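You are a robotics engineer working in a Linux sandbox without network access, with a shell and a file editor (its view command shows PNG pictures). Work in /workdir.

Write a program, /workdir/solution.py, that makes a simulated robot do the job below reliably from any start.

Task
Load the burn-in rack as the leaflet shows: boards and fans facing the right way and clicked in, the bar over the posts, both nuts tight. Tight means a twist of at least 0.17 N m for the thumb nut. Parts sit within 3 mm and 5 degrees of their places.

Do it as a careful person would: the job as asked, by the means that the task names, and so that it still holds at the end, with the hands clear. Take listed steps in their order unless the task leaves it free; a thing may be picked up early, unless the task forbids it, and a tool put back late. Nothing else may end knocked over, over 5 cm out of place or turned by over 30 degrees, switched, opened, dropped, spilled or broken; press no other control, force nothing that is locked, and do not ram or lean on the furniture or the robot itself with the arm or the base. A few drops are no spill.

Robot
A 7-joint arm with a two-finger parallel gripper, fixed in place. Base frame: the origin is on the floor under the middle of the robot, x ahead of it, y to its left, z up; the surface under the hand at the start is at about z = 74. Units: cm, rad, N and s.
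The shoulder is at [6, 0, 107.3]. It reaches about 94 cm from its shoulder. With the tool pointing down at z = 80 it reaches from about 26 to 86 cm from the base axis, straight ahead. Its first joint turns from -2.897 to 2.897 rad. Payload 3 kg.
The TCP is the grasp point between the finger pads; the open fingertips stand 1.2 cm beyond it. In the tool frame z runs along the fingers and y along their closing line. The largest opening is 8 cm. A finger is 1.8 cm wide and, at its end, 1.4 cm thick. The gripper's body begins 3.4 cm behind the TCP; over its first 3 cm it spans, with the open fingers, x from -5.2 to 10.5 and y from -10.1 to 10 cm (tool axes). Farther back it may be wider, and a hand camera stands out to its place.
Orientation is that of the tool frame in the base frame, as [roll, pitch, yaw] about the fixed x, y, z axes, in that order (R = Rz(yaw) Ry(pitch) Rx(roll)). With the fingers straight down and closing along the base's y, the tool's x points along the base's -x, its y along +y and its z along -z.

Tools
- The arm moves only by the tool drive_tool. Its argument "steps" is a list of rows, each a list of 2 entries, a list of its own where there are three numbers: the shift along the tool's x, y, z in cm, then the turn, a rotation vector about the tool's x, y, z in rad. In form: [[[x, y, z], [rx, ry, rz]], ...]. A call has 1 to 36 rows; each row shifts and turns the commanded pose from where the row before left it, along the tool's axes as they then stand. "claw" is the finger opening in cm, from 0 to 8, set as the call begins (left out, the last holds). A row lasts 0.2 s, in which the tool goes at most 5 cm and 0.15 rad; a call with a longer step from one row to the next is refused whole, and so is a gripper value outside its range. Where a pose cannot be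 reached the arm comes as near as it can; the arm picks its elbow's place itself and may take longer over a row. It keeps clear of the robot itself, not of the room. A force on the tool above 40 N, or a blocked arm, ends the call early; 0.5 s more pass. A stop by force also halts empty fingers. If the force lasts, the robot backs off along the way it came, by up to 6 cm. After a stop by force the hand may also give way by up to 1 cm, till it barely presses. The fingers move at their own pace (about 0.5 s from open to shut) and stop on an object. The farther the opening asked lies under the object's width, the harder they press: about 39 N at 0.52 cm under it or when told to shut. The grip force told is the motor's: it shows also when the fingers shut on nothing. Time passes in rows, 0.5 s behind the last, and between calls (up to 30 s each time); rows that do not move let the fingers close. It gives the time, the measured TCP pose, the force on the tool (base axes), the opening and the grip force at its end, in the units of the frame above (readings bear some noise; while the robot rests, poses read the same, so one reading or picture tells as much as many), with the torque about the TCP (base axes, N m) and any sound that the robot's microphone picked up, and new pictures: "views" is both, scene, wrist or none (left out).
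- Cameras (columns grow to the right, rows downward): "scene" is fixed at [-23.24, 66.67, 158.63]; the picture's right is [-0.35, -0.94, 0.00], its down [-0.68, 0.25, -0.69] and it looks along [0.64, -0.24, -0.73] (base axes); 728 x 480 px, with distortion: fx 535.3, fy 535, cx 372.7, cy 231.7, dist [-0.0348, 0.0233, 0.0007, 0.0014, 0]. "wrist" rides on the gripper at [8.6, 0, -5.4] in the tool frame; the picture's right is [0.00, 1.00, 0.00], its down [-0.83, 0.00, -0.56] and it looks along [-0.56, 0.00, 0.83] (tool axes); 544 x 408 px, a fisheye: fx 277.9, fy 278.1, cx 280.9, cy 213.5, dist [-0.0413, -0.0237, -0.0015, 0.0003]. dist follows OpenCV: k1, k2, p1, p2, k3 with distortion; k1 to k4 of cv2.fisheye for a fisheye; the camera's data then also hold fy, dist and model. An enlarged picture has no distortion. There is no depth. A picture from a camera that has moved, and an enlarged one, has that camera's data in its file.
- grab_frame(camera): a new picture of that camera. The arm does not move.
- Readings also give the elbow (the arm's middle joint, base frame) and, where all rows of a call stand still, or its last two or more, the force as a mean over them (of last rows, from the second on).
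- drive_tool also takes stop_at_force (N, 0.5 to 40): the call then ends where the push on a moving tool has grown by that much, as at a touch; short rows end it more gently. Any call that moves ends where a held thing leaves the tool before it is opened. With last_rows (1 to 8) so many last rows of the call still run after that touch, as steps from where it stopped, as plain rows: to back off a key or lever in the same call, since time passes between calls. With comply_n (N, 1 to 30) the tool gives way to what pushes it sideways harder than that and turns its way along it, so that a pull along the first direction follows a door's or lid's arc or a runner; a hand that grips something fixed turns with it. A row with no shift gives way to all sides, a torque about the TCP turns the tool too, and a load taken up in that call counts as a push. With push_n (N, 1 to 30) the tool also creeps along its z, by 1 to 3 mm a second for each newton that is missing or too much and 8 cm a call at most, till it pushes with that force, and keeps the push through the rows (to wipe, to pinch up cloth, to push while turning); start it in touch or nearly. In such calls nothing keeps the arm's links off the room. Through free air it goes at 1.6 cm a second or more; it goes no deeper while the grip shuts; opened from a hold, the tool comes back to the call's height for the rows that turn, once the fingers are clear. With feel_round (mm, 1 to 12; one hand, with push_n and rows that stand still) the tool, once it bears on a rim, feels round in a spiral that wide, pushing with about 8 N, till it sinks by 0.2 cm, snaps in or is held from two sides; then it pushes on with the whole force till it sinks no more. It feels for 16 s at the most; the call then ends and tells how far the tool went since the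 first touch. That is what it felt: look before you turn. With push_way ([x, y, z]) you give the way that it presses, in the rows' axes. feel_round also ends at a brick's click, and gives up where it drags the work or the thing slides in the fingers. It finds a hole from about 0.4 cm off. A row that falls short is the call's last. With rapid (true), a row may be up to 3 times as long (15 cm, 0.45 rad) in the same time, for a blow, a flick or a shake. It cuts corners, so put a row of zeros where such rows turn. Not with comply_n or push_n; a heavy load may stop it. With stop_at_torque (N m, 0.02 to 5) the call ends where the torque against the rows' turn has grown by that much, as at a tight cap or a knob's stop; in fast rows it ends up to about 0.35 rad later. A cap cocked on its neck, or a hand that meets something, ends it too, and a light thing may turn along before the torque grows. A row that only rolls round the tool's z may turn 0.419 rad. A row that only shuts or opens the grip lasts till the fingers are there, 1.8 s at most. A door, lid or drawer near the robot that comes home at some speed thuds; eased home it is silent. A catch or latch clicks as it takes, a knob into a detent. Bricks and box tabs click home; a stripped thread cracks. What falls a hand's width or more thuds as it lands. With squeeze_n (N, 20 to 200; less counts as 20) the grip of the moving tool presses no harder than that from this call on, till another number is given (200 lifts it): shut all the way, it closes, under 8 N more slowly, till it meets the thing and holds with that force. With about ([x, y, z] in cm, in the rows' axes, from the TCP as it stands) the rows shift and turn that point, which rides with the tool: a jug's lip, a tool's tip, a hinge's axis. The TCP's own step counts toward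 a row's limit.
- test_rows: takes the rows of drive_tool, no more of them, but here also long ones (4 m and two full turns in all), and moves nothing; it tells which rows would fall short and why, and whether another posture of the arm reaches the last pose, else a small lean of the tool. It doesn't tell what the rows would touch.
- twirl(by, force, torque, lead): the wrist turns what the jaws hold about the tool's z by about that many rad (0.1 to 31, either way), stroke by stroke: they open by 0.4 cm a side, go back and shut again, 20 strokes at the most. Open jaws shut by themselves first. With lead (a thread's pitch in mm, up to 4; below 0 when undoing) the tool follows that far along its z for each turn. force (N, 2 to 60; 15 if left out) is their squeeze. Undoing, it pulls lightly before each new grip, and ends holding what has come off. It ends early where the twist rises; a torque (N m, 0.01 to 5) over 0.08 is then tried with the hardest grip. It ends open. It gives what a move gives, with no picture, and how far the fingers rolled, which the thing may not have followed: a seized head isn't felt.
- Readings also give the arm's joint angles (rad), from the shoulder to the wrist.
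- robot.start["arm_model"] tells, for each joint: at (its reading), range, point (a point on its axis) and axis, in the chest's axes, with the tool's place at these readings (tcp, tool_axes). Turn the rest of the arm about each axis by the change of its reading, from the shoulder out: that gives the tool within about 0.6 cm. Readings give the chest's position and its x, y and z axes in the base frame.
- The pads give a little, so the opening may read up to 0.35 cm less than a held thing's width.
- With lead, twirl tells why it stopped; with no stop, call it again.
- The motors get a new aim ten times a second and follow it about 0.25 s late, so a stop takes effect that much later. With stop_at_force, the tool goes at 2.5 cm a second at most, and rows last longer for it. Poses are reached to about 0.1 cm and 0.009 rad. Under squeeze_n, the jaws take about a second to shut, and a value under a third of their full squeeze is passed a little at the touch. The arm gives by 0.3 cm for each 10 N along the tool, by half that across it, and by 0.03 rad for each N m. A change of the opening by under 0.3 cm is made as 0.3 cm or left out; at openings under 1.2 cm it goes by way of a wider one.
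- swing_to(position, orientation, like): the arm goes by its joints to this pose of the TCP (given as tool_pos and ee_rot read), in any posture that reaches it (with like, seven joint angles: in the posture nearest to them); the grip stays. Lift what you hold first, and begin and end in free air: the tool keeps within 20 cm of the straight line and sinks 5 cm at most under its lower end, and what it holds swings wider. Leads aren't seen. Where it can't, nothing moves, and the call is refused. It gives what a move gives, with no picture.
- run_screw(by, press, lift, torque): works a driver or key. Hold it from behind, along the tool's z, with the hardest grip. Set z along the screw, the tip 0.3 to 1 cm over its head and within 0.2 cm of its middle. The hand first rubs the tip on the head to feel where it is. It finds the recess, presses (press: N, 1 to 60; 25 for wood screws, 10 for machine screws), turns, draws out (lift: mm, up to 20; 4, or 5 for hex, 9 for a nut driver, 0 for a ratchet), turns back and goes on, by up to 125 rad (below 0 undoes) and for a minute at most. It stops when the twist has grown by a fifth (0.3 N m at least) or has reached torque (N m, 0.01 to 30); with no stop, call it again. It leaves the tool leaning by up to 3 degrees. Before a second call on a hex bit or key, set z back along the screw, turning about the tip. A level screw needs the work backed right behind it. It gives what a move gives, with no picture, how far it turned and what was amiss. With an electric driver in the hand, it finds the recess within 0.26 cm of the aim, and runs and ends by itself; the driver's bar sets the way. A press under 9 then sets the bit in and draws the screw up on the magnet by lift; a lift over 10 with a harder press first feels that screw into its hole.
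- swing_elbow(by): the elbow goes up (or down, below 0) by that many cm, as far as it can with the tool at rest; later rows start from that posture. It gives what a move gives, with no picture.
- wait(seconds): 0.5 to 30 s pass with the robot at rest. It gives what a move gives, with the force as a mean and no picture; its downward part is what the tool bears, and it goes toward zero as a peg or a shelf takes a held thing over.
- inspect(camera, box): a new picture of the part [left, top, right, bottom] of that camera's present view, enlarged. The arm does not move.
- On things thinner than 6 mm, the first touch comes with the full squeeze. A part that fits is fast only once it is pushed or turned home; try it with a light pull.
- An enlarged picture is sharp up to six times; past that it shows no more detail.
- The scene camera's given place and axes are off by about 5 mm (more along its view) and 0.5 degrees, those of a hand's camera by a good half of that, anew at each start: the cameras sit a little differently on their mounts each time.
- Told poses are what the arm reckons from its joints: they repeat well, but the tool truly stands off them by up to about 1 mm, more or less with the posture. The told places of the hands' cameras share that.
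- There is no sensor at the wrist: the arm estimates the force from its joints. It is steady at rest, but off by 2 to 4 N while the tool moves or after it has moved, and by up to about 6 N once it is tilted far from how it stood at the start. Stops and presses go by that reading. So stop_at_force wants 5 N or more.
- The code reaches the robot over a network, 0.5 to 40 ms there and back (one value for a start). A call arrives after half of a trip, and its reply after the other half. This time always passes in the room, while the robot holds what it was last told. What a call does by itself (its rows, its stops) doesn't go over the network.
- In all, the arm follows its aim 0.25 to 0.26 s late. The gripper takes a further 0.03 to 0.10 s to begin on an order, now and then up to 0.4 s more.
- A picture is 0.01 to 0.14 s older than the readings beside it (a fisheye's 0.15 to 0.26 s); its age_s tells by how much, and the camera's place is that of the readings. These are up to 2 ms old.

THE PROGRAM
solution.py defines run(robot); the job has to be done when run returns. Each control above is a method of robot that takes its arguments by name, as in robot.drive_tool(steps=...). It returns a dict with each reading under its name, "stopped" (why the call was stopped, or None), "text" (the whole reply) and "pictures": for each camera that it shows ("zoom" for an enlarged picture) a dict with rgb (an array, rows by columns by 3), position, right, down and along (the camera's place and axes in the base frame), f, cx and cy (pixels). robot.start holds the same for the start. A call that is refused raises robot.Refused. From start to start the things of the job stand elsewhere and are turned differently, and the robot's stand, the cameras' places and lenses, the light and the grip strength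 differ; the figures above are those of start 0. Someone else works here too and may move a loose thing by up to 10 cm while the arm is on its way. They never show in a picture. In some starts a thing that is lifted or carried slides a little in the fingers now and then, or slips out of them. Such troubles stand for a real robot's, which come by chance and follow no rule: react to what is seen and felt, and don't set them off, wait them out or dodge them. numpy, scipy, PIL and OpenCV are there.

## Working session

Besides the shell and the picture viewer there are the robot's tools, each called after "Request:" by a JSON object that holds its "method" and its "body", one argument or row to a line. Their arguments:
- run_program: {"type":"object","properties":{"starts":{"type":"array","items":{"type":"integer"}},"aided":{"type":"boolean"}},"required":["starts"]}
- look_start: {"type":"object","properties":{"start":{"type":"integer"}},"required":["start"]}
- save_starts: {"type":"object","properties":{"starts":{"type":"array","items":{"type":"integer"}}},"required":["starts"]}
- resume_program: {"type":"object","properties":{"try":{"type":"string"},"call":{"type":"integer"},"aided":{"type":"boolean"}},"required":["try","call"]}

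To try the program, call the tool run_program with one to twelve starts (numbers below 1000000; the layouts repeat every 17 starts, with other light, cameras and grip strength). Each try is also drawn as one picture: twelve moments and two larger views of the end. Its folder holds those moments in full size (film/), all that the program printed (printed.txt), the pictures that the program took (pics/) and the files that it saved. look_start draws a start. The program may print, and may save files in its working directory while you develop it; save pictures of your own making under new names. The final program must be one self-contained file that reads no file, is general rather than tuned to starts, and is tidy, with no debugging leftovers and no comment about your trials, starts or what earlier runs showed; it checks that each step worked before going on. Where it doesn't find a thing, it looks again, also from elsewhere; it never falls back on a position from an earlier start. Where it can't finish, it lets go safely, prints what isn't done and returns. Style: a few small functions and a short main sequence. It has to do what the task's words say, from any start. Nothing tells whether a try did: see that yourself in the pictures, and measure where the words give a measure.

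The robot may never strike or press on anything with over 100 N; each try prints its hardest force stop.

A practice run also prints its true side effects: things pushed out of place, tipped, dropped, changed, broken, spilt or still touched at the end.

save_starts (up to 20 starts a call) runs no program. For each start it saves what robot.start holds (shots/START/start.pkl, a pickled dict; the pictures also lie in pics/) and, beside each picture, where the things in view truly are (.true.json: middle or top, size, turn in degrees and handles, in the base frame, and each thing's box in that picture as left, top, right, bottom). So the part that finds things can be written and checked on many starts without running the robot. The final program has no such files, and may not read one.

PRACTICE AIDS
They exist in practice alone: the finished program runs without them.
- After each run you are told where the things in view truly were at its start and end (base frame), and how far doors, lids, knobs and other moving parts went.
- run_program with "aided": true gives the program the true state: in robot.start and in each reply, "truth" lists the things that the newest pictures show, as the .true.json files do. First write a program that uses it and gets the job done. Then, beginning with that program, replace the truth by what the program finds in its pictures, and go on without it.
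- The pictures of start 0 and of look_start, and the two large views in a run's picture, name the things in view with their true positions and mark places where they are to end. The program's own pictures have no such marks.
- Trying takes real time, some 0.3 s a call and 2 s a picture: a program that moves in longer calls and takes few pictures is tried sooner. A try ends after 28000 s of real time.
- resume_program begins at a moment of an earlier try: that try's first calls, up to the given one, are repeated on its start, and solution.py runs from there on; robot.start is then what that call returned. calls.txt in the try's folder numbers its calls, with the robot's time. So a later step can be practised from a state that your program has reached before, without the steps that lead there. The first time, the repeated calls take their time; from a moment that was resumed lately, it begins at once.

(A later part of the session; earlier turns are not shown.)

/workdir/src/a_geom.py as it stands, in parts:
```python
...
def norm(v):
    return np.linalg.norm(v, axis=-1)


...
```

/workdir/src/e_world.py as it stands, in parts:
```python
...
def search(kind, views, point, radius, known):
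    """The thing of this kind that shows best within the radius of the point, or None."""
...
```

```bash
cd /workdir && cat src/e_world.py src/f_cell.py
```

```text
# ------------------------------------------------------------------ what is on the bench

UP = np.eye(4)
ON_FACE, ON_SIDE = [rot("x", 90), rot("x", -90)], [rot("y", 90), rot("y", -90)]
RESTS = {"guide": [UP] + ON_FACE, "board": [UP] + ON_SIDE, "fan": [UP] + ON_FACE + ON_SIDE, "bar": [UP] + ON_FACE,
         "sleeve": [UP, ON_FACE[0]], "nut": [UP, rot("x", 46), ON_FACE[0], rot("x", 180)]}
# What gives a thing away: patches of a material, with their size and height.
MARKS = {"rack": [(BLUE, 6, 1.4)], "holder": [(SLATE, 5, 0.8)], "full magazine": [(GREEN, 4, 6)],
         "magazine": [(SLATE, 4, 0.8)],
         "guide": [(RED, 3, 2.5)], "board": [(GREEN, 2, 1), (GREEN, 2, 6)], "fan": [(YELLOW, 0.8, 7.2), (BLACK, 2, 2)],
         "sleeve": [(WHITE, 0.8, 6), (WHITE, 0.8, 1)], "bar": [(BLACK, 1.2, 5), (BLACK, 1.2, 1)],
         "nut": [(BRASS, 1, 1.6)]}
FLOORS = {"rack": PLATE, "holder": 0.8, "magazine": 0.8}
ROUND = ("sleeve", "nut")
SURE = 0.42


def stood(thing, known):
    """The thing, raised or lowered onto the bench or the plate under it."""
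    floor = 0.0
    for other in known if thing.kind in RESTS else []:
        local = apply(inv(other.T), thing.middle)
        if other.kind in FLOORS and ((local > other.shape.low) & (local < other.shape.high))[:2].all():
            floor = FLOORS[other.kind]
    return thing.at(shift(z=BENCH_Z + floor - thing.corners[:, 2].min()) @ thing.T)


def levelled(thing):
    """The pose of a thing; for a round one that leans, the like pose in which its y is level."""
    leans = thing.kind in ROUND and abs(thing.T[2, 2]) < 0.995
    return thing.T @ rot("z", heading(thing.T[2, :2])) if leans else thing.T


def attitudes(kind, rest):
    """A thing of this kind in this rest, turned every way, with its middle at the origin."""
    shape = SHAPES[kind]
    step = 360 if kind in ROUND and abs(rest[2, 2]) > 0.99 else 10 if shape.radius > 8 else 20
    return [rot("z", yaw) @ rest @ pose(-shape.middle) for yaw in range(0, 360, step)]


def patches(kind, views, point, radius, known):
    """Places within the radius of the point where the views agree on unexplained marks of this kind."""
    evidences = [Evidence(view.small, known) for view in views]
    if not views:
        return
    steps = np.arange(-radius, radius, 0.4)
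    offsets = np.dstack(np.meshgrid(steps, steps, [0.0]))
    for material, size, height in MARKS[kind]:
        places = offsets + (*point[:2], BENCH_Z + height)
        gain, seen = sum(evidence.at(places, material) for evidence in evidences).transpose(2, 0, 1)
        gain = gain / (seen + 1.5)
        score = cv2.GaussianBlur(gain, (0, 0), 1.7 * size) - 2 * cv2.GaussianBlur(gain, (0, 0), 6 * size)
        score[norm(offsets) > radius] = 0
        for rank in range(5):
            best = np.unravel_index(score.argmax(), score.shape)
            if score[best] > 0.01:
                yield rank, places[best]
            score[norm(places - places[best]) < max(2.5 * size, 0.7 * SHAPES[kind].radius)] = 0


def best_views(views, point, count):
    """The views that show the point largest and clear of their borders."""
    def merit(view):
        pixel = view.project(point)
        return min(0.25, min(*(pixel / view.size), *(1 - pixel / view.size))) * view.f / norm(point - view.T[:3, 3])

    return sorted((view for view in views if merit(view) > 0), key=merit, reverse=True)[:count]


def guesses(kind, view, place, known):
    """For each rest of this kind, the pose near the place that explains the view's colours best."""
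    shape = SHAPES[kind]
    evidence = Evidence(view.crop(place, 1.9 * shape.radius, 80), known)
    for rest in RESTS.get(kind, [UP]):
        places = [evidence.best_place(stood(Thing(kind, shape, pose(place) @ attitude), known))
                  for attitude in attitudes(kind, rest)]
        best = max(places, key=lambda option: option[0])[1]
        yield stood(evidence.best_place(stood(best, known))[1], known)


def rate(thing, views, known):
    """Fits the thing to the views; near 1 where both its edges and its colours show, near 0 where it isn't."""
    size = thing.shape.radius
    share = fit(thing, views, known, [0.2 + 0.06 * size] * 2 + [0.2, *[1 + 8 / size] * 2, 4 + 8 / size])
    return 0.65 * share + 0.35 * likeness(thing, views, known)


def search(kind, views, point, radius, known):
    """The thing of this kind that shows best within the radius of the point, or None."""
    ratings = {None: SURE}
    for _, place in sorted(patches(kind, views, point, radius, known), key=lambda patch: patch[0]):
        sight = best_views(views, place, 3)
        looks = {thing: likeness(thing, sight, known) for view in sight[:2] for thing in guesses(kind, view, place, known)}
        rests = {tuple(thing.T[2, :3].round(1)): thing for thing in sorted(looks, key=looks.get)
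                 if looks[thing] > max(-0.15, max(looks.values()) - 0.25)}
        ratings.update({thing: rate(thing, sight, known) for first in rests.values() for thing in look_alikes(first)})
        if max(ratings.values()) > 0.62:
            break
    trace("search", kind, [f"{ratings[t]:.2f}@{t.middle[0]:.0f},{t.middle[1]:.0f}/{tilt(t.T):.0f}" for t in sorted(ratings, key=ratings.get, reverse=True)[:6] if t])  #D
    return max(ratings, key=ratings.get)


def tumbled(kind, views, point, radius, known):
    """Guesses at a thing near the point that may lie or lean any way, the best first."""
    shape, rng = SHAPES[kind], np.random.default_rng(0)
    points, normals, materials = shape.skin
    evidences = [Evidence(view.crop(point, radius + shape.radius, 220), known) for view in views]

    def merit(turns, middles):
        axes = turns.as_matrix().swapaxes(1, 2)
        surface = (points - shape.middle) @ axes + middles[:, None]
        sunk = (BENCH_Z - surface[..., 2].min(1)).clip(0)
        return np.mean([evidence.support(surface, normals @ axes, materials) for evidence in evidences], 0) - 0.1 * sunk

    spots = rng.uniform((-radius, -radius, 0), (radius, radius, 13), (200, 400, 3)) + (*point[:2], BENCH_Z)
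    gain, seen = sum(evidence.at(spots, np.bincount(materials).argmax()) for evidence in evidences).reshape(-1, 2).T
    odds = (gain / (seen + 1.0)) ** 4 + 1e-12
    turns = Rotation.random(12000, rng)
    middles = rng.choice(spots.reshape(-1, 3), len(turns), p=np.float64(odds) / np.float64(odds).sum())
    middles += turns.apply(shape.middle - rng.choice(points, len(turns)))
    merits = merit(turns, middles)
    for count, width in ((400, 1), (400, 0.7), (250, 0.5), (250, 0.35), (150, 0.25), (150, 0.15), (100, 0.1), (100, 0.06)):
        best = np.repeat(np.argsort(-merits)[:count], 20)
        steps = rng.normal(size=(len(best), 6)) * width * (np.arange(len(best)) % 20 > 0)[:, None]
        turns, middles = Rotation.from_rotvec(0.45 * steps[:, 3:]) * turns[best], middles[best] + 0.25 * shape.radius * steps[:, :3]
        merits = merit(turns, middles)
        best = merits.reshape(-1, 20).argmax(1) + np.arange(0, len(best), 20)
        turns, middles, merits = turns[best], middles[best], merits[best]
    found = []
    for i in np.argsort(-merits):
        thing = Thing(kind, shape, pose(middles[i], turns[i].as_rotvec()) @ pose(-shape.middle))
        if all(shape.distance(apply(inv(other.T) @ thing.T, points)).max() > 0.15 * shape.radius for other in found):
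            found.append(thing); thing.m = merits[i]
    return found[:12]


def look_alikes(thing):
    """The thing, and the poses that its outline hardly tells from it."""
    axes = {"rack": "z", "guide": "z", "fan": "z", "full magazine": "z"}.get(thing.kind, "")
    about = pose(thing.shape.middle)
    return [thing] + [thing.at(thing.T @ about @ rot(axis, 180) @ inv(about)) for axis in axes]


def search_leaflet(views, rack):
    """The leaflet behind the rack, by its pattern of dark pictures on white, with its rating."""
    shape, eye = SHAPES["leaflet"], np.array([0, -90.0, 50])
    rays = np.mgrid[-22:22:1.8, 0:1, -8:27:1.4].reshape(3, -1).T - eye
    depth, face = shape.cast(eye, rays)
    hit = np.isfinite(depth)
    points, pattern = eye + rays[hit] * depth[hit, None], 1.0 * (shape.materials[face[hit]] == WHITE)
    pattern = (pattern - pattern.mean()) / pattern.std()
    places = np.mgrid[-24:24:1.5, 18:42:1.5, 0:1].reshape(3, -1).T
    turns = [rot("z", yaw) for yaw in range(-44, 45, 4)]
    match = np.zeros((len(turns), len(places)))
    for view in views:
        shade = cv2.GaussianBlur(tone(view.rgb)[..., 2], (0, 0), 0.8 * view.f / norm(rack.middle - view.T[:3, 3]))
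        for row, turn in zip(match, turns):
            pixels = np.float32(view.project(apply(rack.T, apply(turn, points) + places[:, None])))
            seen = cv2.remap(shade, pixels[..., 0], pixels[..., 1], cv2.INTER_LINEAR, borderValue=5.0)
            row += seen @ pattern / (seen.std(1) + 0.05)
    i, j = np.unravel_index(match.argmax(), match.shape)
    leaflet = Thing("leaflet", shape, rack.T @ pose(places[j]) @ turns[i])
    return fit(leaflet, views, [rack], [1, 1, 0.3, 0.5, 0.5, 3]), leaflet


def in_sight(eye, thing, others):
    """The share of the thing that the others do not hide from the eye."""
    rays = apply(thing.T, thing.shape.points[::len(thing.shape.points) // 40]) - eye
    depths = [other.shape.cast(apply(inv(other.T), eye), rays @ other.T[:3, :3])[0] for other in others]
    return (np.min(depths + [np.full(len(rays), 1)], 0) > 0.98).mean()


# ------------------------------------------------------------------ moving and looking among the things

STOCK = {"magazine": 1, "holder": 1, "guide": 2, "board": 6, "fan": 2, "bar": 1, "nut": 2, "sleeve": 2}
STATIONS = [[(-26, 0), (2, -5), (30, 0)], [(38, -8), (30, 16), (0, 12), (-30, 12), (-14, -12), (14, -12)]]


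def raised(T, height):
    return shift(z=height) @ T


class Cell:
    """The arm, the things known to be on the bench, and the part in the hand (in the tool frame)."""

    def __init__(self, robot):
        self.arm, self.things, self.load = Arm(robot), [], None
        self.rack, self.fixed, self.sightings, self.footprint = None, [], [], []
        self.seats, self.headroom = {}, 27.0

    def besides(self, *things):
        return [thing for thing in self.things if thing not in things]

    def clearance(self, T, opening, obstacles, wrist=None, load=None):
        bodies = [Thing("hand", hand_shape(round(opening, 1)), T)]
        bodies += [Thing("wrist", WRIST, pose(wrist))] if wrist is not None else []
        bodies += [load.at(T @ load.T)] if load else []
        above = min(body.corners[:, 2].min() for body in bodies) - BENCH_Z - self.headroom
        return min([above] + [body.gap(thing) for body in bodies for thing in obstacles])

    def passable(self, poses, margin):
        within, wrists = self.arm.reaches(poses, 0.03)
        return within[within.argmax():].all() and all(
            self.clearance(T, self.arm.opening, self.things, wrist, self.load) > margin for T, wrist in zip(poses, wrists))

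    def route(self, goal):
        """The lowest clear way to the goal: up, round the robot, and down."""
        arm, start = self.arm, self.arm.T
        watchdog()  #D
        tight = min([0.6] + [self.clearance(T, arm.opening, self.things, load=self.load) for T in (start, goal)]) - 0.15
        for rise in (0, 2, 4, 6, 8, 10, 13, 16, 20, 25, 30):
            level = min(start[2, 3], goal[2, 3]) + rise
            A, B = (raised(T, max(0, level - T[2, 3])) for T in (start, goal))
            up, down = line(start, A, 1.6), line(B, goal, 1.6)
            if self.passable([A] + arm.arc(A, B, 2.2), 1.2) and self.passable(up + down, tight):
                return up + [A] + arm.arc(A, B, 4) + [B] + down
        return None

    def travel(self, goal):
        way = self.route(goal)
        if way is None:
            raise Trouble("there is no clear way for the hand")
        self.arm.go(way)

    def mind_posture(self):
        """If the upper arm has wound itself round, unwinds it high above the bench."""
        if abs(self.arm.joints[2]) > 1.2:
            self.travel(self.arm.from_polar((self.arm.polar(self.rack.T)[0], 42, 6, 0, 0, 40)))
            self.arm.unwind()
            trace("unwound", self.arm.joints)  #D

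    def vantages(self, point, distance):
        """Reachable poses from which the camera sees the point at this distance."""
        poses = []
        for yaw, pitch in product(range(0, 360, 30), (0, 15, 30)):
            T = rot("z", yaw) @ DOWN @ rot("y", pitch)
            camera = T @ self.arm.mount @ rot("x", 6)
            poses.append(pose(point - camera[:3, 3] - distance * camera[:3, 2]) @ T)
        return [T for T, within in zip(poses, self.arm.reaches(poses)[0]) if within]

    def tour(self, thing, distance, count):
        """Brings the camera to count places, well apart, with a good sight of the thing; stops at each."""
        arm, point, used = self.arm, thing.middle, []
        options = []
        for T in self.vantages(point, distance) + self.vantages(point, distance + 9):
            eye = (T @ arm.mount)[:3, 3]
            if self.clearance(T, arm.opening, self.things, load=self.load) > 1.3:
                side = (eye - point) / norm(eye - point)
                merit = 2 * in_sight(eye, thing, self.besides(thing)) - norm(eye - point) / 15 + 3 * min(norm(side[:2]), 0.3)
                options.append((T, side, merit))
        for _ in range(min(len(options), count + 8)):
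            if len(used) == count:
                break
            spin = arm.polar(arm.T)[5]
            options.sort(key=lambda o: o[2] - abs(arm.polar(o[0])[5] - spin) / 500
                         + 2 * min([0.55] + [norm(o[1] - side) for side in used]))
            T, side, _ = options.pop()
            way = self.route(T)
            if way:
                arm.go(way)
                used.append(side)
                yield

    def watch(self, thing, distance, radius, count=2):
        self.mind_posture()
        return [self.arm.look(thing.middle, radius) for _ in self.tour(thing, distance, count)]

    def calibrate(self, views):
        """Finds where the rack stands and how the camera sits on the hand from all views of the rack so far."""
        arm, rack = self.arm, self.rack
        marks = np.vstack([box(-14.6, 14.6, -4.6, 8.4, PLATE, PLATE)[:4], [(*post, POST_TOP) for post in POSTS]])
        for view in views:
            seen = rack.at(rack.T)
            share = fit(seen, [view], self.besides(rack), [1.2, 1.2, 0.3, 0.5, 0.5, 1.5])
            trace("calibrate", share, inv(rack.T) @ seen.T)  #D
            if share > 0.5:
                self.sightings.append((view.T @ inv(arm.mount_error), apply(inv(view.T) @ seen.T, marks)))
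        if len(self.sightings) < 2:
            raise Trouble("the hand's camera does not see the rack")
        level = shift(*rack.T[:2, 3], BENCH_Z) @ rot("z", heading(rack.T[:3, 0]))

        def errors(x):
            found = [x / (0.35, 0.35, 0.35, 0.006, 0.006, 0.006, 5, 5, 0.03, 0.0005, 0.0005, 1)]
            for camera, seen in self.sightings:
                local = apply(inv(camera @ pose(x[:3], x[3:6])) @ level @ pose(x[6:9], x[9:]), marks)
                found.append((local * seen[:, 2:] / local[:, 2:] - seen)[:, :2].ravel() / 0.06)
            return np.concatenate(found)

        x = least_squares(errors, np.zeros(12), loss="soft_l1", f_scale=2).x
        arm.mount_error, rack.T = pose(x[:3], x[3:6]), level @ pose(x[6:9], x[9:])
        trace("calibrated", arm.mount_error, rack.T, 0.06 * errors(x)[12:].std())  #D

    def find_rack(self):
        """Finds the rack, roughly, by the fixed camera or else by the hand's."""
        arm = self.arm
        for bearing in (None, -30, 70, 20):
            if bearing is not None:
                self.travel(arm.from_polar((bearing, 45, 8, 0, 0, 0)))
            view = arm.look_from_outside() if bearing is None else arm.look(apply(arm.T, (-15, 0, 40)), 80)
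            rack = search("rack", [view], np.array([35, 15]), 55, [])
            if rack:
                return rack
        raise Trouble("the rack was not found")

    def find_fixtures(self):
        """Finds the rack and the leaflet, keeping high above them."""
        arm, self.rack = self.arm, self.find_rack()
        self.things, wide, near = [self.rack], [], []
        for _ in self.tour(self.rack, 42, 4):
            wide.append(arm.look(self.rack.middle, 80))
            near.append(arm.look(self.rack.middle, 19))
        self.calibrate(near)
        share, leaflet = search_leaflet(wide, self.rack)
        trace("leaflet", share, inv(self.rack.T) @ leaflet.T)  #D
        if share < 0.35:
            raise Trouble("the leaflet was not found")
        self.things.append(leaflet)
        self.fixed = list(self.things)

    def missing(self):
        return [kind for kind, count in STOCK.items() for _ in range(count - sum(t.kind == kind for t in self.things))]

    def take_stock(self, views, doubted):
        """Forgets the doubted things that the views show to be gone, and searches them for all that is missing."""
        for thing in doubted:
            sight = best_views(views, thing.middle, 3)
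            if thing in self.things and len(sight) > 1 and rate(thing.at(thing.T), sight, self.besides(thing)) < 0.33:
                trace("gone", thing)  #D
                self.things.remove(thing)
        if self.missing().count("board") == 6:
            full = search("full magazine", views, self.rack.middle, 52, self.things)
            if full:
                self.things.append(Thing("magazine", SHAPES["magazine"], full.T))
                self.things += [Thing("board", SHAPES["board"], full.T @ slot) for slot in MAGAZINE_SLOTS]
        for kind in self.missing():
            self.things += filter(None, [search(kind, views, self.rack.middle, 52, self.things)])

    def survey(self, near=None):
        """Finds the loose things from above, first near a place; while some are missing, looks from elsewhere."""
        self.headroom, views, doubted = 13.0, [], self.besides(*self.fixed)
        rounds = [[(apply(self.rack.T, (x, y, 1)), 40, 27, 2) for x, y in stations] for stations in STATIONS]
        for stations in ([[((*near[:2], BENCH_Z + 2), 30, 17, 3)]] if near is not None else []) + rounds:
            for point, distance, radius, count in stations:
                views += self.watch(Thing("place", WRIST, pose(point)), distance, radius, count)
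            self.take_stock(views, doubted)
            if not self.missing() or not views:
                break
        self.headroom = 0.0
        if not views:
            raise Trouble("the hand cannot get a sight of the bench")
        self.footprint += [thing.corners[:, :2] for thing in self.things]
        trace("surveyed", [t for t in self.things[2:] if t not in doubted and t not in self.fixed], "missing", self.missing())  #D
```

```bash
cd /workdir && cat src/g_grasp.py src/h_job.py
```

```text
# ------------------------------------------------------------------ choosing grasps

Grasp = namedtuple("Grasp", "name T back width cost pitch")
Hold = namedtuple("Hold", "cost grasp")
X, Y, Z = np.eye(3)
BOTH = (-1, 1)
# In each part's frame: the grasp point, the closing line, the way the fingers point, and the width.
# The slanting ones serve to stand up a part that lies.
GRIPS = {
    "guide": [((x, 0, 3.2), Y, -Z, 1.18) for x in (0, -3, 3, -6, 6, -8.6, 8.6)]
    + [((8.3 * a, 1.12 * b, 2.1), Z, -a * X - b * Y, 4.2) for a in BOTH for b in BOTH],
    "board": [((0, -0.95, 8.1), Y, -Z, 3.9), ((1.65, -0.95, 8.1), Y, -X - Z, 3.6), ((-0.5, -0.95, 8.1), Y, X - Z, 3.9)],
    "fan": [((0, 0, 6.1), X, -Z, 5.98)] + [((2 * a, 0, 5.7), Y, -a * X - Z, 2.48) for a in BOTH]
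    + [((0, 0.6 * a, 3.75 + 1.8 * b), X, -a * Y - b * Z, 5.98) for a in BOTH for b in BOTH],
    "sleeve": [((0, 0, 6.3), Y, -Z, 1.4), ((1, 0, 6), Y, -X - Z, 1.4)],
    "bar": [((0, 0, 4.8), Y, -Z, 1.2), ((0, 0.4, 2.5), X, -Z, 6.8), ((0, 0.95, 2.45), X, -Y - Z, 6.8)],
    "nut": [((0, 0, 2), Y, -Z, 2.42), ((0.5, 0, 1.75), Y, -X - Z, 2.42), ((0.5, 0, -0.22), Y, Z - X, 2.42)],
}
SPINS = [rot("z", yaw) for yaw in range(0, 360, 30)]
SYMMETRIES = {"bar": SPINS[::6], "nut": SPINS, "sleeve": SPINS + [shift(z=6.9) @ rot("y", 180) @ T for T in SPINS]}
WAYS_OUT = {("bar", 1): (0, 3.4, 1.6)}
PAD = np.mgrid[-0.5:0.6:0.25, 0:1, -0.4:0.9:0.2].reshape(3, -1).T


def fits(part, T, back, width):
    """Whether the open hand gets to this pose without touching the part, and both pads then bear on it."""
    pads = [apply(T, PAD + (0, side * (width / 2 - 0.2), 0)) for side in BOTH]
    return (all(part.shape.distance(pad).min() < 0 for pad in pads) and
            all(Thing("hand", hand_shape(gape(width)), T @ pose(k * back)).gap(part) > 0.15 for k in (0, 0.2, 0.4, 0.6)))


@lru_cache(None)
def grasps(kind):
    """The hand's poses in the part's frame; those that a symmetric part does not tell apart share a name."""
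    found = []
    for (i, (point, closing, way, width)), side in product(enumerate(GRIPS[kind]), BOTH):
        G, way = pose(point), way / norm(way)
        G[:3, :3] = np.c_[np.cross(side * closing, way), side * closing, way]
        for pitch in (0, -7, 7, -15, 15, -25, 25, -35, 35, -45, 45):
            T = G @ rot("y", pitch)
            back = T[:3, :3].T @ WAYS_OUT.get((kind, i), -5 * T[:3, 2])
            if fits(Thing(kind, SHAPES[kind], UP), T, back, width):
                found += [Grasp((i, side, pitch), S @ T, pose(back), width, 2 * norm(point[:2]) + 25 * (i * (kind == "bar") > 0),
                                abs(pitch) if way[2] == -1 else 90) for S in SYMMETRIES.get(kind, [UP])]
    return found


def gape(width):
    return round(min(8.0, width + 0.9), 1)


def holds(cell, part, others, rise=3.0, most_pitch=90):
    """The best grasp of each name by which the hand can take or leave the part where it is."""
    options = [grasp for grasp in grasps(part.kind) if grasp.pitch <= most_pitch
               and (part.T @ grasp.T)[2, 2] < -0.55 and abs((part.T @ grasp.T)[2, 1]) < 0.45]
    ends = [part.T @ grasp.T for grasp in options]
    ways = [way for T, grasp in zip(ends, options) for way in (T, T @ grasp.back, raised(T, rise))]
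    within, wrists = cell.arm.reaches(ways) if ways else np.zeros((2, 0))
    found = {}
    for i in np.flatnonzero(within.reshape(-1, 3).all(1)):
        grasp, T = options[i], ends[i]
        cost = grasp.cost + tilt(T @ DOWN) + abs(cell.arm.polar(T)[5] - 45) / 60
        if grasp.name in found and found[grasp.name].cost < cost:
            continue
        room = min(cell.clearance(ways[k], gape(grasp.width), others, wrists[k]) for k in (3 * i, 3 * i + 1))
        if room > 0.12:
            hidden = 1 - in_sight((ways[3 * i + 2] @ cell.arm.mount)[:3, 3], part, others)
            hold = Hold(cost + 25 * max(0, 1 - room) + 12 * hidden, grasp)
            found[grasp.name] = min(hold, found.get(grasp.name, hold), key=lambda option: option.cost)
    return found


def free_spots(cell, part):
    """A few places amid the known things with most room for the part, in easy reach."""
    others, hull = cell.besides(part), ConvexHull(np.vstack(cell.footprint)).equations
    spots = np.mgrid[-20:100:2, -80:100:2, 0:1].reshape(3, -1).T + (0, 0, BENCH_Z + 0.5)
    spots = spots[(spots[:, :2] @ hull[:, :2].T + hull[:, 2]).max(1) < -1]
    room = np.min([other.shape.distance(apply(inv(other.T), spots + (0, 0, z))) for other in others for z in (0, 2)], 0)
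    merit = np.minimum(room, 9) - np.maximum(abs(norm((spots - cell.arm.shoulder)[:, :2]) - 55) - 8, 0) / 2
    for _ in range(3):
        spot = spots[merit.argmax()]
        merit[norm(spots - spot) < 8] = -99
        yield spot


def stopovers(cell, part):
    """Poses in which the part can be left and taken anew: on the bench, or for a board in a free slot."""
    others = cell.besides(part)
    if part.kind == "board":
        places = [part.at(cell.rack.T @ shift(x, 0, SLOT_FLOOR + 0.3) @ spin) for x in SLOTS for spin in SPINS[::6]]
        return [there for there in places if all(norm(there.middle - other.middle) > 2 for other in others[1:])]
    rests = [UP] if tilt(part.T) < 60 else RESTS[part.kind] + (ON_SIDE if part.kind == "guide" else [])
    places = [stood(part.at(pose(spot) @ rot("z", yaw) @ rest @ pose(-part.shape.middle)), [])
              for spot in free_spots(cell, part) for rest in rests if rest is UP or abs(rest[2, 2]) < 0.1
              for yaw in range(0, 1 if part.kind in ROUND and rest is UP else 360, 45)]
    return [there for there in places if all(there.gap(other) > 1.5 for other in others)]


def plan(cell, part, seat, rise, most_pitch):
    """The next move toward the seat: a grasp, the part's pose after it, and whether that is the seat."""
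    others = cell.besides(part)
    here, last = holds(cell, part, others), holds(cell, part.at(seat), others, rise, most_pitch)
    moves = [(2 * hold.cost, hold.grasp, seat) for hold in last.values()]
    stops, onward = None, {}
    for depth in range(4):
        first = [move for move in moves if move[1].name in here]
        if first:
            _, grasp, T = min(first, key=lambda move: move[0] + here[move[1].name].cost)
            mine = here[grasp.name].grasp
            return mine, T @ grasp.T @ inv(mine.T), depth == 0
        if stops is None:
            stops = [(there.T, holds(cell, there, others, 6)) for there in stopovers(cell, part)] if here else []
        for cost, grasp, _ in moves:
            onward[grasp.name] = min(cost, onward.get(grasp.name, cost))
        costs = [min([hold.cost + onward[name] for name, hold in stop.items() if name in onward], default=None)
                 for _, stop in stops]
        moves = [(cost + hold.cost, hold.grasp, T) for cost, (T, stop) in zip(costs, stops) if cost is not None
                 for hold in stop.values()]
    raise Trouble(f"the hand finds no way to take a {part.kind}")


# ------------------------------------------------------------------ handling the parts

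def size_up(cell, part):
    """Looks at a part from close by and corrects its pose; says whether it is still there."""
    size, others = part.shape.radius, cell.besides(part)
    views = cell.watch(part, 13 + size, size + 2)
    ratings = {thing: rate(thing, views, others) for thing in look_alikes(part.at(part.T))}
    if max(ratings.values()) < 0.68:
        views += cell.watch(part, 16 + size, size + 3)
        things = list(ratings) + list(filter(None, [search(part.kind, views, part.middle, 3, others)]))
        for thing in [thing.at(thing.T) for thing in things]:
            fit(thing, views, others, [0.5, 0.5, 0.5, 10, 10, 6])
            things.append(thing)
        ratings = {thing: rate(thing, views, others) for thing in things}
    best = max(ratings, key=ratings.get)
    trace("size_up", best, list(ratings.values()), best.middle - part.middle)  #D
    part.T = levelled(best)
    return ratings[best] > SURE


def fetch(cell, kind):
    """The loose part of this kind that was found or handled last, as it stands now."""
    near = None
    for _ in range(4):
        loose = [thing for thing in cell.besides(*cell.fixed) if thing.kind == kind]
        if loose and size_up(cell, loose[-1]):
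            return loose[-1]
        if loose:
            cell.things.remove(loose[-1])
            near = loose[-1].middle
        cell.survey(near)
    raise Trouble(f"a {kind} was not found")


def pick(cell, part, grasp):
    arm = cell.arm
    arm.grip(gape(grasp.width))
    cell.travel(part.T @ grasp.T @ grasp.back)
    seen = part.at(part.T)
    share = fit(seen, [arm.look(part.middle, part.shape.radius + 1)], cell.besides(part), [0.2, 0.2, 0.03, 0.5, 0.5, 1])
    trace("hover", share, inv(part.T) @ seen.T)  #D
    if share < 0.45:
        raise Trouble(f"the {part.kind} is no longer where it was")
    part.T, goal, cell.grasp = seen.T, seen.T @ grasp.T, grasp
    arm.settle(goal @ grasp.back)
    if arm.follow(line(arm.T, goal, 0.3), stop_at_force=8):
        arm.settle(goal, 0.04)
    else:
        arm.settle(raised(arm.T, 0.1), 0.04)
    if norm((goal - arm.T)[:3, 3]) < 0.5:
        arm.grip(0)
    if abs(arm.opening - grasp.width + 0.05) > 0.4:
        trace("opening", arm.opening, inv(goal) @ arm.T)  #D
        arm.grip(gape(grasp.width))
        arm.follow(line(arm.T, goal @ grasp.back, 0.5))
        raise Trouble(f"the fingers did not get round the {part.kind}")
    cell.things.remove(part)
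    cell.load = part.at(pose((inv(arm.T) @ goal)[:3, 3] * (1, 0, 1)) @ inv(grasp.T))
    arm.follow(line(arm.T, raised(arm.T, 2), 0.3), stop_at_force=20)
    study_load(cell)


def holding(cell):
    return cell.load is not None and cell.arm.opening > cell.grasp.width - 0.7


def study_load(cell):
    """Corrects the pose of the part in the fingers by a picture, which it returns."""
    arm, load = cell.arm, cell.load
    if not holding(cell):
        raise Trouble(f"the {load.kind} has slipped out of the fingers")
    view = arm.look(apply(arm.T, load.middle), load.shape.radius + 2)
    shares = {}
    for slack, enough in ((1, 0.75), (4, 0.55), (10, 0)):
        held = load.at(arm.T @ load.T)
        spread = [0.15 * slack ** 0.8, 0.05, 0.15 * slack ** 0.8, 0.4, 1.5 * slack, 1]
        shares[held] = fit(held, [view], cell.things, spread, arm.T, arm.T[:3, 3]) - 0.015 * slack
        if max(shares.values()) > enough:
            break
    held = max(shares, key=shares.get)
    trace("load", list(shares.values()), inv(arm.T) @ held.T @ cell.grasp.T)  #D
    if shares[held] < 0.35:
        raise Trouble(f"the {load.kind} does not lie in the fingers as it should")
    load.T = inv(arm.T) @ held.T
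    return view


def let_go(cell):
    """Opens the fingers and draws them off the part, which it returns."""
    arm, part = cell.arm, cell.load.at(cell.arm.T @ cell.load.T)
    arm.grip(gape(cell.grasp.width))
    cell.load = None
    cell.things.append(part)
    arm.follow(line(arm.T, arm.T @ cell.grasp.back, 0.6))
    return part


def lower(cell, depth, force=7, stride=0.15):
    """Lowers the hand slowly till it bears on something; says whether it does."""
    arm = cell.arm
    return not arm.follow(line(arm.T, raised(arm.T, -depth), stride), stop_at_force=force)


def set_down(cell, place):
    """Brings the part in the hand to rest on the bench, in this pose."""
    cell.travel(raised(place, 2.5) @ inv(cell.load.T))
    study_load(cell)
    cell.arm.settle(raised(place, 0.5) @ inv(cell.load.T), 0.06)
    lower(cell, 1.2, 6, 0.1)


def aim(cell, seat, height):
    """Brings the part to this height over its seat (given in the rack's frame), by a picture of both."""
    arm = cell.arm
    view = study_load(cell)
    held, rack = cell.load.at(arm.T @ cell.load.T), cell.rack.at(cell.rack.T)
    point = apply(rack.T, seat[:3, 3])
    views = [view] if held.shape.radius > 8 else [view, arm.look(point, 14)]
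    share = fit(rack, views, cell.besides(cell.rack) + [held], [0.1, 0.1, 0.05, 0.1, 0.1, 0.2], pivot=point)
    goal = (rack.T if share > 0.4 else cell.rack.T) @ seat
    trace("aim", share, inv(cell.rack.T @ seat) @ goal, "off", inv(goal) @ held.T)  #D
    if cell.clearance(goal @ inv(cell.load.T), arm.opening, cell.things) < 0:
        raise Trouble(f"the {held.kind} has slid too far in the fingers")
    arm.settle(raised(goal, height) @ inv(cell.load.T))
    return goal


def insert(cell, seat, entry):
    """Lowers the part in the hand from the height at which it enters its seat till it is down."""
    arm = cell.arm
    cell.travel(raised(cell.rack.T @ seat, entry + 2) @ inv(cell.load.T))
    for _ in range(3):
        aim(cell, seat, entry + 0.5)
        goal = aim(cell, seat, entry + 0.3)
        lower(cell, entry + 0.8, stride=0.15 if entry > 0.6 else 0.08)
        trace("lowered", inv(goal) @ arm.T @ cell.load.T, arm.force)  #D
        for options in (dict(push_n=10), dict(push_n=15), dict(push_n=12, feel_round=3)):
            if holding(cell) and (arm.T @ cell.load.T - goal)[2, 3] > 0.3:
                arm.follow([], 6, **options)
                trace("eased", options, inv(goal) @ arm.T @ cell.load.T, arm.force)  #D
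        if (arm.T @ cell.load.T - goal)[2, 3] < 0.3:
            study_load(cell)
        if (arm.T @ cell.load.T - goal)[2, 3] < 0.4:
            return
        arm.follow(line(arm.T, raised(arm.T, (raised(goal, entry + 0.5) - arm.T @ cell.load.T)[2, 3]), 0.3))
    raise Trouble(f"the {cell.load.kind} does not enter its seat")


def press(cell):
    cell.arm.follow([], 6, push_n=8)


def click_in(cell):
    """Presses harder and harder till a click has been heard."""
    for force in (15, 20, 25, 30, 30):
        if not cell.arm.clicks:
            cell.arm.follow([], 8, push_n=force)
            trace("pressed", force, cell.arm.T, cell.arm.force)  #D
    if not cell.arm.clicks:
        raise Trouble(f"the {cell.load.kind} does not click in")


def roll(arm, angle):
    """Rolls the tool about its z in short calls; returns the twist that each ends with."""
    twists = []
    for _ in range(8):
        arm.follow(line(arm.T, arm.T @ rot("z", angle / 8), 0.7), 0)
        twists.append(arm.twist)
    return twists


def tighten(cell):
    """Runs the nut down its post, and wrings it with the hardest grip till that shows it to be tight."""
    arm, rolled = cell.arm, 0.0
    top = apply(arm.T, cell.load.T[:3, 3] * (1, 0, 1)) + (0, 0, GRIPS["nut"][0][0][2])

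    def centre():
        depth = min(NUT_RUN, 0.1 + 0.1 * rolled / (2 * np.pi))
        arm.settle(pose(top - (0, 0, depth)) @ rot("z", heading(arm.T[:3, 0]) + 180) @ DOWN, 0.05)

    for _ in range(10):
        reply = arm.note(arm.robot.twirl(by=9, lead=1, torque=0.3))
        rolled += reply["fingers rolled"]
        centre()
        if reply["stopped"] or rolled > 50:
            idle = np.median(roll(arm, -55 - np.degrees(arm.joints[6])))
            centre()
            arm.grip(0)
            twist = np.percentile(roll(arm, 100), 75) - idle if holding(cell) else 0
            trace("twist", twist, rolled, arm.opening)  #D
            if twist > 0.19:
                return
            rolled += np.radians(100)
    raise Trouble("the nut does not come tight")


def in_place(cell, part, seat, views):
    """Whether the views show the part within 3 mm and 5 degrees of its seat, facing the right way."""
    rack = cell.rack.at(cell.rack.T)
    fit(rack, views, cell.besides(cell.rack), [0.1, 0.1, 0.05, 0.1, 0.1, 0.2], pivot=part.middle)
    due = part.at(rack.T @ seat)
    shares = {thing: fit(thing, views, cell.besides(part), [0.15, 0.15, 0.2, 1, 1, 1])
              for thing in look_alikes(due.at(due.T))}
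    seen = max(shares, key=shares.get)
    trace("sits", part.kind, list(shares.values()), seen.middle - due.middle, np.degrees(rotvec(inv(due.T) @ seen.T)))  #D
    return shares[seen] > 0.5 and norm(seen.middle - due.middle) < 0.3 and norm(rotvec(inv(due.T) @ seen.T)) < np.radians(5)


def sits(cell, part, seat):
    size = part.shape.radius
    return (in_place(cell, part, seat, [cell.arm.look(part.middle, size + 5)])
            or in_place(cell, part, seat, cell.watch(part, 15 + size, size + 5, 3)))


# ------------------------------------------------------------------ the job

# A part enters its seat at the height "entry"; "run" is how far it is then screwed down.
Step = namedtuple("Step", "kind seat entry fasten run", defaults=[0])
NUT_RUN = 0.72
JOB = ([Step("guide", shift(0, y, PLATE) @ rot("z", 180 * (y > 0)), 0.7, press) for y in (3.25, -3.25)]
       + [Step("board", shift(x, 0, SLOT_FLOOR), 3.4, click_in) for x in SLOTS]
       + [Step("fan", shift(x, y, PLATE), 0.7, click_in) for x, y in FAN_POCKETS]
       + [Step("sleeve", shift(x, y, PLATE), POST_TOP - PLATE, press) for x, y in POSTS]
       + [Step("bar", shift(0, POSTS[0][1], 8.26), 2.0, press)]
       + [Step("nut", shift(x, y, 9.06), 0.5, tighten, NUT_RUN) for x, y in POSTS])


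def move_on(cell, step):
    """Takes a part to the step's seat, or to a place from which it can get there; says whether it is seated."""
    part = fetch(cell, step.kind)
    grasp, place, final = plan(cell, part, cell.rack.T @ step.seat, step.run + step.entry + 2, 0 if step.run else 25)
    trace("plan", step.kind, grasp.name, final, place, "lean", tilt(part.T @ grasp.T @ DOWN), tilt(place @ grasp.T @ DOWN))  #D
    pick(cell, part, grasp)
    seat, cell.arm.clicks = inv(cell.rack.T) @ place, 0
    if final or step.kind == "board":
        insert(cell, raised(seat, step.run), step.entry)
    else:
        set_down(cell, place)
    if final:
        step.fasten(cell)
    part = let_go(cell)
    part.T = place
    if final and sits(cell, part, seat):
        cell.fixed.append(part)
        cell.seats[part] = seat
    return part in cell.fixed


def put_away(cell):
    """Lowers the part in the hand onto a free spot of the bench, as it hangs, and lets go."""
    arm, load = cell.arm, cell.load
    for rise in (1, 2, 3, 3):
        if cell.clearance(arm.T, arm.opening, cell.things, load=load) < 0.5:
            arm.follow(line(arm.T, raised(arm.T, rise), 0.3), stop_at_force=25)
    held = load.at(arm.T @ load.T)
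    for spot, yaw in product(free_spots(cell, held), (0, 45, -45, 90, -90, 180)):
        there = stood(held.at(pose(spot) @ rot("z", yaw) @ pose(-held.middle) @ held.T), [])
        way = holding(cell) and cell.route(raised(there.T, 3) @ inv(load.T))
        if way and arm.follow(way):
            break
    if holding(cell):
        lower(cell, 20, 6)
        let_go(cell)


def recover(cell):
    """Frees the hand after a trouble, and finds again what fell out of it."""
    arm = cell.arm
    if holding(cell):
        put_away(cell)
    lost, cell.load, place = cell.load, None, arm.T[:3, 3]
    for _ in range(4):
        if cell.clearance(arm.T, arm.opening, cell.things) < 1 or (lost and arm.T[2, 3] < BENCH_Z + 14):
            arm.follow(line(arm.T, arm.T @ shift(z=-3), 0.6), stop_at_force=20)
    if lost:
        arm.grip(8)
        cell.survey(place)


def install(cell, step):
    troubles = []
    for _ in range(10):
        try:
            if move_on(cell, step):
                return
        except Trouble as trouble:
            trace("TROUBLE", trouble)  #D
            troubles.append(str(trouble))
            recover(cell)
    raise Trouble("; ".join(dict.fromkeys(troubles)) or f"the {step.kind} does not come to sit in its place")


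def inspect_work(cell):
    """Draws the hand back from the rack, and names the parts that are out of place."""
    cell.arm.grip(8)
    views = cell.watch(cell.rack, 32, 17, 3)
    return [part.kind for part, seat in cell.seats.items()
            if not in_place(cell, part, seat, views) and not sits(cell, part, seat)]


def run(robot):
    robot = _Spy(robot)  #D
    cell, to_do = Cell(robot), list(JOB)
    _STATE["cell"] = cell  #D
    try:
        cell.find_fixtures()
        cell.survey()
        cell.calibrate(cell.watch(cell.rack, 26, 17, 3))
        while to_do:
            checkpoint(cell, to_do[0])  #D
            install(cell, to_do[0])
            to_do.pop(0)
        amiss = inspect_work(cell)
        print(f"Not done, out of place: {', '.join(amiss)}." if amiss else "The rack is loaded.")
    except (Trouble, robot.Refused) as trouble:
        print(f"Not done: {', '.join(step.kind for step in to_do) or 'the last check'} ({trouble}).")
    except Exception:  #D
        import traceback; trace(traceback.format_exc()); print("CRASH")  #D
```

```bash
cd /workdir && cat dev/hook.py dev/off.py dev/t11.py dev/base.py dev/sv.py dev/sub.py dev/lg.sh res.sh; ls; ls dev; ls runs 2>/dev/null | tail; nproc
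```

```text
import pickle, time as _time
_T0 = _time.time(); _VIEWS = []; _STATE = {}
np.set_printoptions(precision=2, suppress=True, linewidth=200)
def _fmt(a):
    if isinstance(a, np.ndarray) and a.shape == (4, 4): return f"<{a[:3,3]} r{np.degrees(rotvec(a))}>"
    if isinstance(a, Thing): return f"{a.kind}<{a.middle} yaw {heading(a.T[:3,0]):.1f} tilt {tilt(a.T):.1f}>"
    if isinstance(a, (float, np.floating)): return f"{a:.2f}"
    if isinstance(a, list): return "[" + " ".join(map(_fmt, a)) + "]"
    return str(a)
def trace(*a):
    with open("log.txt", "a") as f: print(f"{_time.time()-_T0:.0f}s c{_STATE.get('n',0)} v{len(_VIEWS)}", *map(_fmt, a), file=f)
def keep_view(view, arm):
    cell = _STATE.get("cell")
    d = dict(jpg=cv2.imencode(".jpg", view.rgb, [1, 96])[1], f=view.f, centre=view.centre, T=view.T, tool=arm.T, opening=arm.opening,
             things=[(t.kind, t.T) for t in cell.things] if cell else [], load=(cell.load.kind, cell.load.T) if cell and cell.load else None)
    _VIEWS.append(0); view.n = len(_VIEWS) - 1
    with open("views.pkl", "ab") as f: pickle.dump(d, f)
class _Spy:
    def __init__(s, r): s.r = r; s.start = r.start; s.Refused = r.Refused
    def __getattr__(s, n):
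        def call(**k):
            _STATE["n"] = _STATE.get("n", 0) + 1
            o = getattr(s.r, n)(**k); s.last = o; _STATE["t"] = _time.time()
            if "truth" in o: _STATE["truth"] = o["truth"]
            extra = [l for l in o["text"].split("\n") if l.split(":")[0] not in ("time_s","tool_pos","ee_rot","force","moment","opening","gripper_force","joint angles","elbow","chest position","chest axes","mean force","joints allow a turn about the tool's z of")]
            if n not in ("inspect", "grab_frame") and (extra or o["stopped"]): trace("  *", n, {a: b for a, b in k.items() if a != "steps"}, o.get("time_s"), o.get("tool_pos"), o.get("force"), o.get("opening"), " | ".join(extra)[:700])
            return o
        return call
def checkpoint(cell, step):
    i = [s is step for s in JOB].index(True); trace("=====", step.kind, i)
    st = {k: v for k, v in cell.arm.robot.start.items()}
    pickle.dump(dict(things=[(t.kind, t.T, t in cell.fixed) for t in cell.things], err=cell.arm.mount_error, gain=cell.arm.gain,
                     foot=cell.footprint, n=_STATE["n"], start=st), open(f"cp{i}.pkl", "wb"))
def restore(robot, run, i):
    d = pickle.load(open(f"/workdir/runs/{run}/cp{i}.pkl", "rb")); spy = _Spy(robot); now = robot.start
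    spy.start = d.get("start") or pickle.load(open(f"/workdir/shots/{run.split('start')[1]}/start.pkl", "rb"))
    cell = _STATE["cell"] = Cell(spy); cell.arm.note(robot.drive_tool(steps=STILL)); _STATE["n"] = d["n"] + 1
    cell.things = [Thing(k, SHAPES[k], T) for k, T, _ in d["things"]]; cell.rack = cell.things[0]
    cell.fixed = [t for t, (_, _, f) in zip(cell.things, d["things"]) if f]
    cell.arm.mount_error, cell.arm.gain, cell.footprint, cell.headroom = d["err"], d["gain"], d["foot"], 0.0
    return cell
def watchdog():
    if _time.time() - _STATE.get("t", _time.time()) > 400 or _time.time() - _T0 > 3000: raise RuntimeError("watchdog")
exec(open('/workdir/dev/base.py').read())
class Fake:
    def __init__(s,start): s.start=start
def offline(run,cp,view=None):
    d=pickle.load(open(f'/workdir/runs/{run}/cp{cp}.pkl','rb')); cell=Cell(Fake(d['start']))
    cell.things=[Thing(k,SHAPES[k],T) for k,T,_ in d['things']]; cell.fixed=[t for t,(_,_,f) in zip(cell.things,d['things']) if f]
    cell.arm.mount_error,cell.arm.gain,cell.footprint,cell.headroom=d['err'],d['gain'],d['foot'],0.0
    V=load_views(run)
    if view is not None:
        v=V[view]; n=[t.middle for t in cell.fixed]; cell.things=list(v.things); cell.fixed=[t for t in cell.things if min(norm(t.middle-m) for m in n)<1e-3]
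        cell.arm.T=v.tool; cell.arm.opening=round(v.blind[0].shape.solids[2][0][:,1].min()*2,1); cell.load=v.load and v.load.at(inv(v.tool)@v.load.T)
    cell.rack=cell.things[0]
    return cell,V
exec(open('/workdir/dev/base.py').read())
run,kind=sys.argv[1:3]; idx=list(map(int,sys.argv[5:])); V=load_views(run); views=[V[i] for i in idx]; known=views[-1].things
point=np.array([float(sys.argv[3]),float(sys.argv[4]),76])
t=time.time(); G=tumbled(kind,views,point,9,known); print('time',time.time()-t)
R={}
for g in G:
    a=ps(g.T@pose(g.shape.middle)); fit(g,views,known,[.5,.5,.5,6,6,6]); R[g]=rate(g,views,known); print(f'{g.m:.3f}',a,'->',ps(g.T@pose(g.shape.middle)),f'{R[g]:.2f} gap {min(g.gap(o) for o in known):.2f}')
print('time',time.time()-t); b=max(R,key=R.get)
tile([overlay(v.crop(b.middle,b.shape.radius+2,400),[b],known) for v in views],len(views),'v/a.png')
import pickle,sys,time,json,glob
sys.path.insert(0,'/workdir/dev')
for f in sorted(glob.glob('/workdir/src/[a-y]_*.py')): exec(compile(open(f).read(),f,'exec'))
from lm import tile
np.set_printoptions(precision=2,suppress=True,linewidth=170)
def trace(*a): print(*a)
def watchdog(): pass
def told(p):
    T=np.eye(4); T[:3,:3]=Rotation.from_matrix(np.c_[p['right'],p['down'],p['along']]).as_matrix(); T[:3,3]=p['position']; return T
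def mkview(p,H=np.eye(4)):
    rgb=p['rgb']
    if p.get('model')=='radial':
        K=np.array([[p['f'],0,p['cx']],[0,p['fy'],p['cy']],[0,0,1]]); rgb=cv2.undistort(rgb,K,p['dist'])
    return View(rgb,p['f'],(p['cx'],p['cy']),told(p)@H)
def overlay(v,things,others=(),z=1):
    im=cv2.resize(v.rgb,None,fx=z,fy=z,interpolation=cv2.INTER_CUBIC)
    for t in things:
        o=Outline(v,t,[x for x in list(things)+list(others) if x is not t],0.2,most=1500)
        if not len(o.index): continue
        off,cl=o.peaks(1.5)
        for p,a,c in zip(o.pixels,off,cl):
            cv2.circle(im,tuple(np.rint((p+.5)*z-.5).astype(int).tolist()),0 if o.scale*z<12 else 1,(0,255,0) if abs(a)<1.3 and c>.3 else (255,0,255),-1)
    return im
def ps(T): return f'{T[:3,3]} yaw {heading(T[:3,0]):.1f} tilt {tilt(T):.1f}'
KINDS={'card guide':'guide','spacer sleeve':'sleeve','hold-down bar':'bar','burn-in board':'board','cooling fan':'fan','thumb nut':'nut','fittings holder':'holder'}
def true_things(truth):
    out=[]
    for t in (truth['things'] if isinstance(truth,dict) else truth):
        k=KINDS.get(t['name'])
        if k:
            th=Thing(k,SHAPES[k],pose(t['centre'])@rot('z',t['yaw']+(180 if k=='guide' else 0))@pose(-SHAPES[k].middle)); th.tilt=t['tilt']
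            if k=='board': th.T=pose(t['centre'])@rot('z',t['yaw'])@rot('y',4)@pose(-SHAPES[k].middle)
            if k=='holder': th.T[2,3]=74
            out.append(th)
    return out
def survey_views(s):
    L,truth,mount=pickle.load(open(glob.glob(f'/workdir/runs/01[12]_start{s}/log.pkl')[0],'rb'))
    g=white_balance(L[0]['rgb']); V=[]
    for p in L:
        v=mkview(p); v.own=white_balance(v.rgb)/g; v.rgb=balanced(v.rgb,g); v.blind=[Thing('hand',blind_shape(8.0),p['T'])]; v.tag=p['tag']; V.append(v)
    TT=true_things(truth)
    if not any(t.kind=='holder' for t in TT): TT+=[t for t in true_things(L[-2]['truth']) if t.kind=='holder']
    return V,TT
def scene_view(s):
    d=pickle.load(open(f'/workdir/shots/{s}/start.pkl','rb')); v=mkview(d['pictures']['scene']); v.rgb=balanced(v.rgb,white_balance(v.rgb)); return v
def rundir(a): return sorted(glob.glob(f'/workdir/runs/*_start{a}'))[-1] if str(a).isdigit() else '/workdir/runs/'+a
def load_views(a):
    V=[]
    with open(rundir(a)+'/views.pkl','rb') as f:
        while True:
            try: d=pickle.load(f)
            except EOFError: break
            v=View(cv2.imdecode(d['jpg'],1),d['f'],d['centre'],d['T'],[Thing('hand',blind_shape(round(d['opening'],1)),d['tool'])])
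            v.tool=d['tool']; v.things=[Thing(k,SHAPES[k],T) for k,T in d['things']]; v.load=d['load'] and Thing(d['load'][0],SHAPES[d['load'][0]],d['tool']@d['load'][1]); V.append(v)
    return V
def truth0(s):
    out={}
    for c in ('scene','wrist'):
        for t in true_things(json.load(open(f'/workdir/shots/{s%17}/pics/000_{c}.true.json'))): out[(t.kind,*t.middle.round(1))]=t
    return list(out.values())
exec(open('/workdir/dev/base.py').read())
# usage: sv.py run cols width i j k ...   (overlay with the things known at the next view)
V=load_views(sys.argv[1]); idx=[int(a) for a in sys.argv[4:]]
ims=[]
for i in idx:
    v=V[i]; w=V[min(i+1,len(V)-1)]
    T=list(w.things)+([v.load] if v.load else [])
    ims.append(overlay(v,[t for t in T if v.shows(v.project(t.corners),-20).any()]) if int(sys.argv[3])>0 else v.rgb)
tile(ims,int(sys.argv[2]),'v/a.png',w=abs(int(sys.argv[3])),names=idx)
def sub(f,a,b):
    f='/workdir/src/'+f; s=open(f).read(); assert s.count(a)==1,(f,a,s.count(a)); open(f,'w').write(s.replace(a,b))
#!/bin/bash
# lg.sh run from-pattern-occurrence lines : compact log
f=$(ls -d /workdir/runs/*$1 | tail -1)/log.txt
awk -v k="$2" -v n="${3:-1}" '$0~"===== "k{c++} c>=n' $f | sed -E 's/; the commanded pose[^|]*//; s/the force on the tool changed by as much as was asked/force/; s/ +/ /g; s/\[ /[/g; s/drive_tool //; s/^[0-9]+s //' | head -${4:-40} | cut -c1-${5:-210}
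#!/bin/bash
# res.sh run first [last]: builds a solution that goes on from a checkpoint; prints the call to resume at
cat > /workdir/dev/_res.py <<EOT
def run(robot):
    cell = restore(robot, "$1", $2)
    try:
        for step in JOB[$2:${3:-15}]:
            checkpoint(cell, step); install(cell, step)
    except Exception:
        import traceback; trace(traceback.format_exc()); print("failed")
EOT
cd /workdir; ./build.sh dev/hook.py dev/_res.py; python -c "import pickle; print('call', pickle.load(open('runs/$1/cp$2.pkl','rb'))['n'])"
__pycache__
build.sh
dev
mont.py
pics
res.sh
runs
shots
show.py
solution.py
src
start0
v
_res.py
a_old.py
base.py
c_old.py
cmp.py
col.pkl
e1.py
e2.py
e3.py
e4.py
e5.py
e6.py
e7.py
e8.py
e9.py
fv.py
h_old.py
hook.py
lg.sh
lib0.py
lm.py
m_bar.py
m_fan.py
m_parts.py
m_rack.py
m_rack2.py
off.py
ortho.py
pm.py
pm2.py
rack.pkl
racks.pkl
racks2.pkl
sub.py
sv.py
t1.py
t10.py
t11.py
t2.py
t3.py
t4.py
t5.py
t6.py
t7.py
t8.py
t9.py
026_start3
027_start0
027_start1
027_start10
027_start11
027_start12
027_start5
027_start7
027_start9
028_start10
2
```

```bash
cd /workdir && grep -h "size_up" runs/027_*/log.txt | python -c "
import sys,re,collections,numpy as np
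D=collections.defaultdict(list)
for l in sys.stdin:
    m=re.search(r'size_up (\w+)<.*tilt ([\d.]+)> \[([^\]]*)\] \[([^\]]*)\]',l); r=[float(x) for x in m[3].split()]; d=np.array(m[4].split(),float)
    D[m[1]].append((max(r),len(r),float(m[2]),np.linalg.norm(d)))
for k,v in D.items():
    v=np.array(v); print(k,len(v),'rating',np.percentile(v[:,0],[0,10,50,100]).round(2),'second',(v[:,1]>2).sum(),'tilt',np.sort(v[:,2])[[0,len(v)//2,-3,-2,-1]],'moved',np.sort(v[:,3])[-4:].round(1))
"; grep -c gone runs/027_*/log.txt; grep -h gone runs/027_*/log.txt | cut -c1-120; grep -h TROUBLE runs/027_*/log.txt | cut -d' ' -f4- | sort | uniq -c; tail -qn1 runs/027_*/log.txt | cut -c1-30
```

```text
guide 16 rating [0.87 0.88 0.92 0.96] second 0 tilt [0.  0.2 0.5 0.6 0.8] moved [0.2 0.2 0.2 0.3]
board 70 rating [0.   0.72 0.83 0.92] second 2 tilt [ 3.3  3.7 99.8 99.8 99.8] moved [0.3 0.3 0.3 0.4]
fan 14 rating [0.54 0.58 0.65 0.73] second 10 tilt [0.3 1.  1.8 3.5 4.4] moved [0.2 0.2 0.3 0.3]
sleeve 14 rating [-0.02  0.    0.7   0.83] second 5 tilt [0.  0.2 0.3 1.  7.6] moved [0.2 0.2 0.6 3.2]
bar 5 rating [0.71 0.71 0.74 0.78] second 0 tilt [0.  0.2 0.2 0.2 0.3] moved [0.1 0.1 0.1 0.3]
nut 14 rating [0.39 0.48 0.74 0.79] second 4 tilt [0.1 0.6 1.3 1.9 2. ] moved [0.2 0.2 0.2 0.3]
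runs/027_start0/log.txt:0
runs/027_start1/log.txt:0
runs/027_start10/log.txt:0
runs/027_start11/log.txt:0
runs/027_start12/log.txt:0
runs/027_start5/log.txt:0
runs/027_start7/log.txt:0
runs/027_start9/log.txt:1
778s c428 v134 gone magazine<[21.5  51.06 74.67] yaw -140.6 tilt 0.3>
      9 TROUBLE a sleeve was not found
      1 TROUBLE stopped in row 5: the held thing left the tool; the commanded pose is now the measured one
      1 TROUBLE the fan has slid too far in the fingers
      1 TROUBLE the fan is no longer where it was
     13 TROUBLE the fingers did not get round the board
     10 TROUBLE the hand finds no way to take a board
      1 TROUBLE the nut has slipped out of the fingers
      1 TROUBLE the nut is no longer where it was
      1 TROUBLE the sleeve does not lie in the fingers as it should
1313s c814 v199 sits nut [0.74
1062s c707 v170 sits nut [0.86
567s c544 v116 TROUBLE the fin
10472s c457 v122 TROUBLE a sle
1138s c774 v184 sits nut [0.75
1145s c776 v184 sits nut [0.81
1047s c700 v170 sits nut [0.86
851s c468 v154 TROUBLE the han
```

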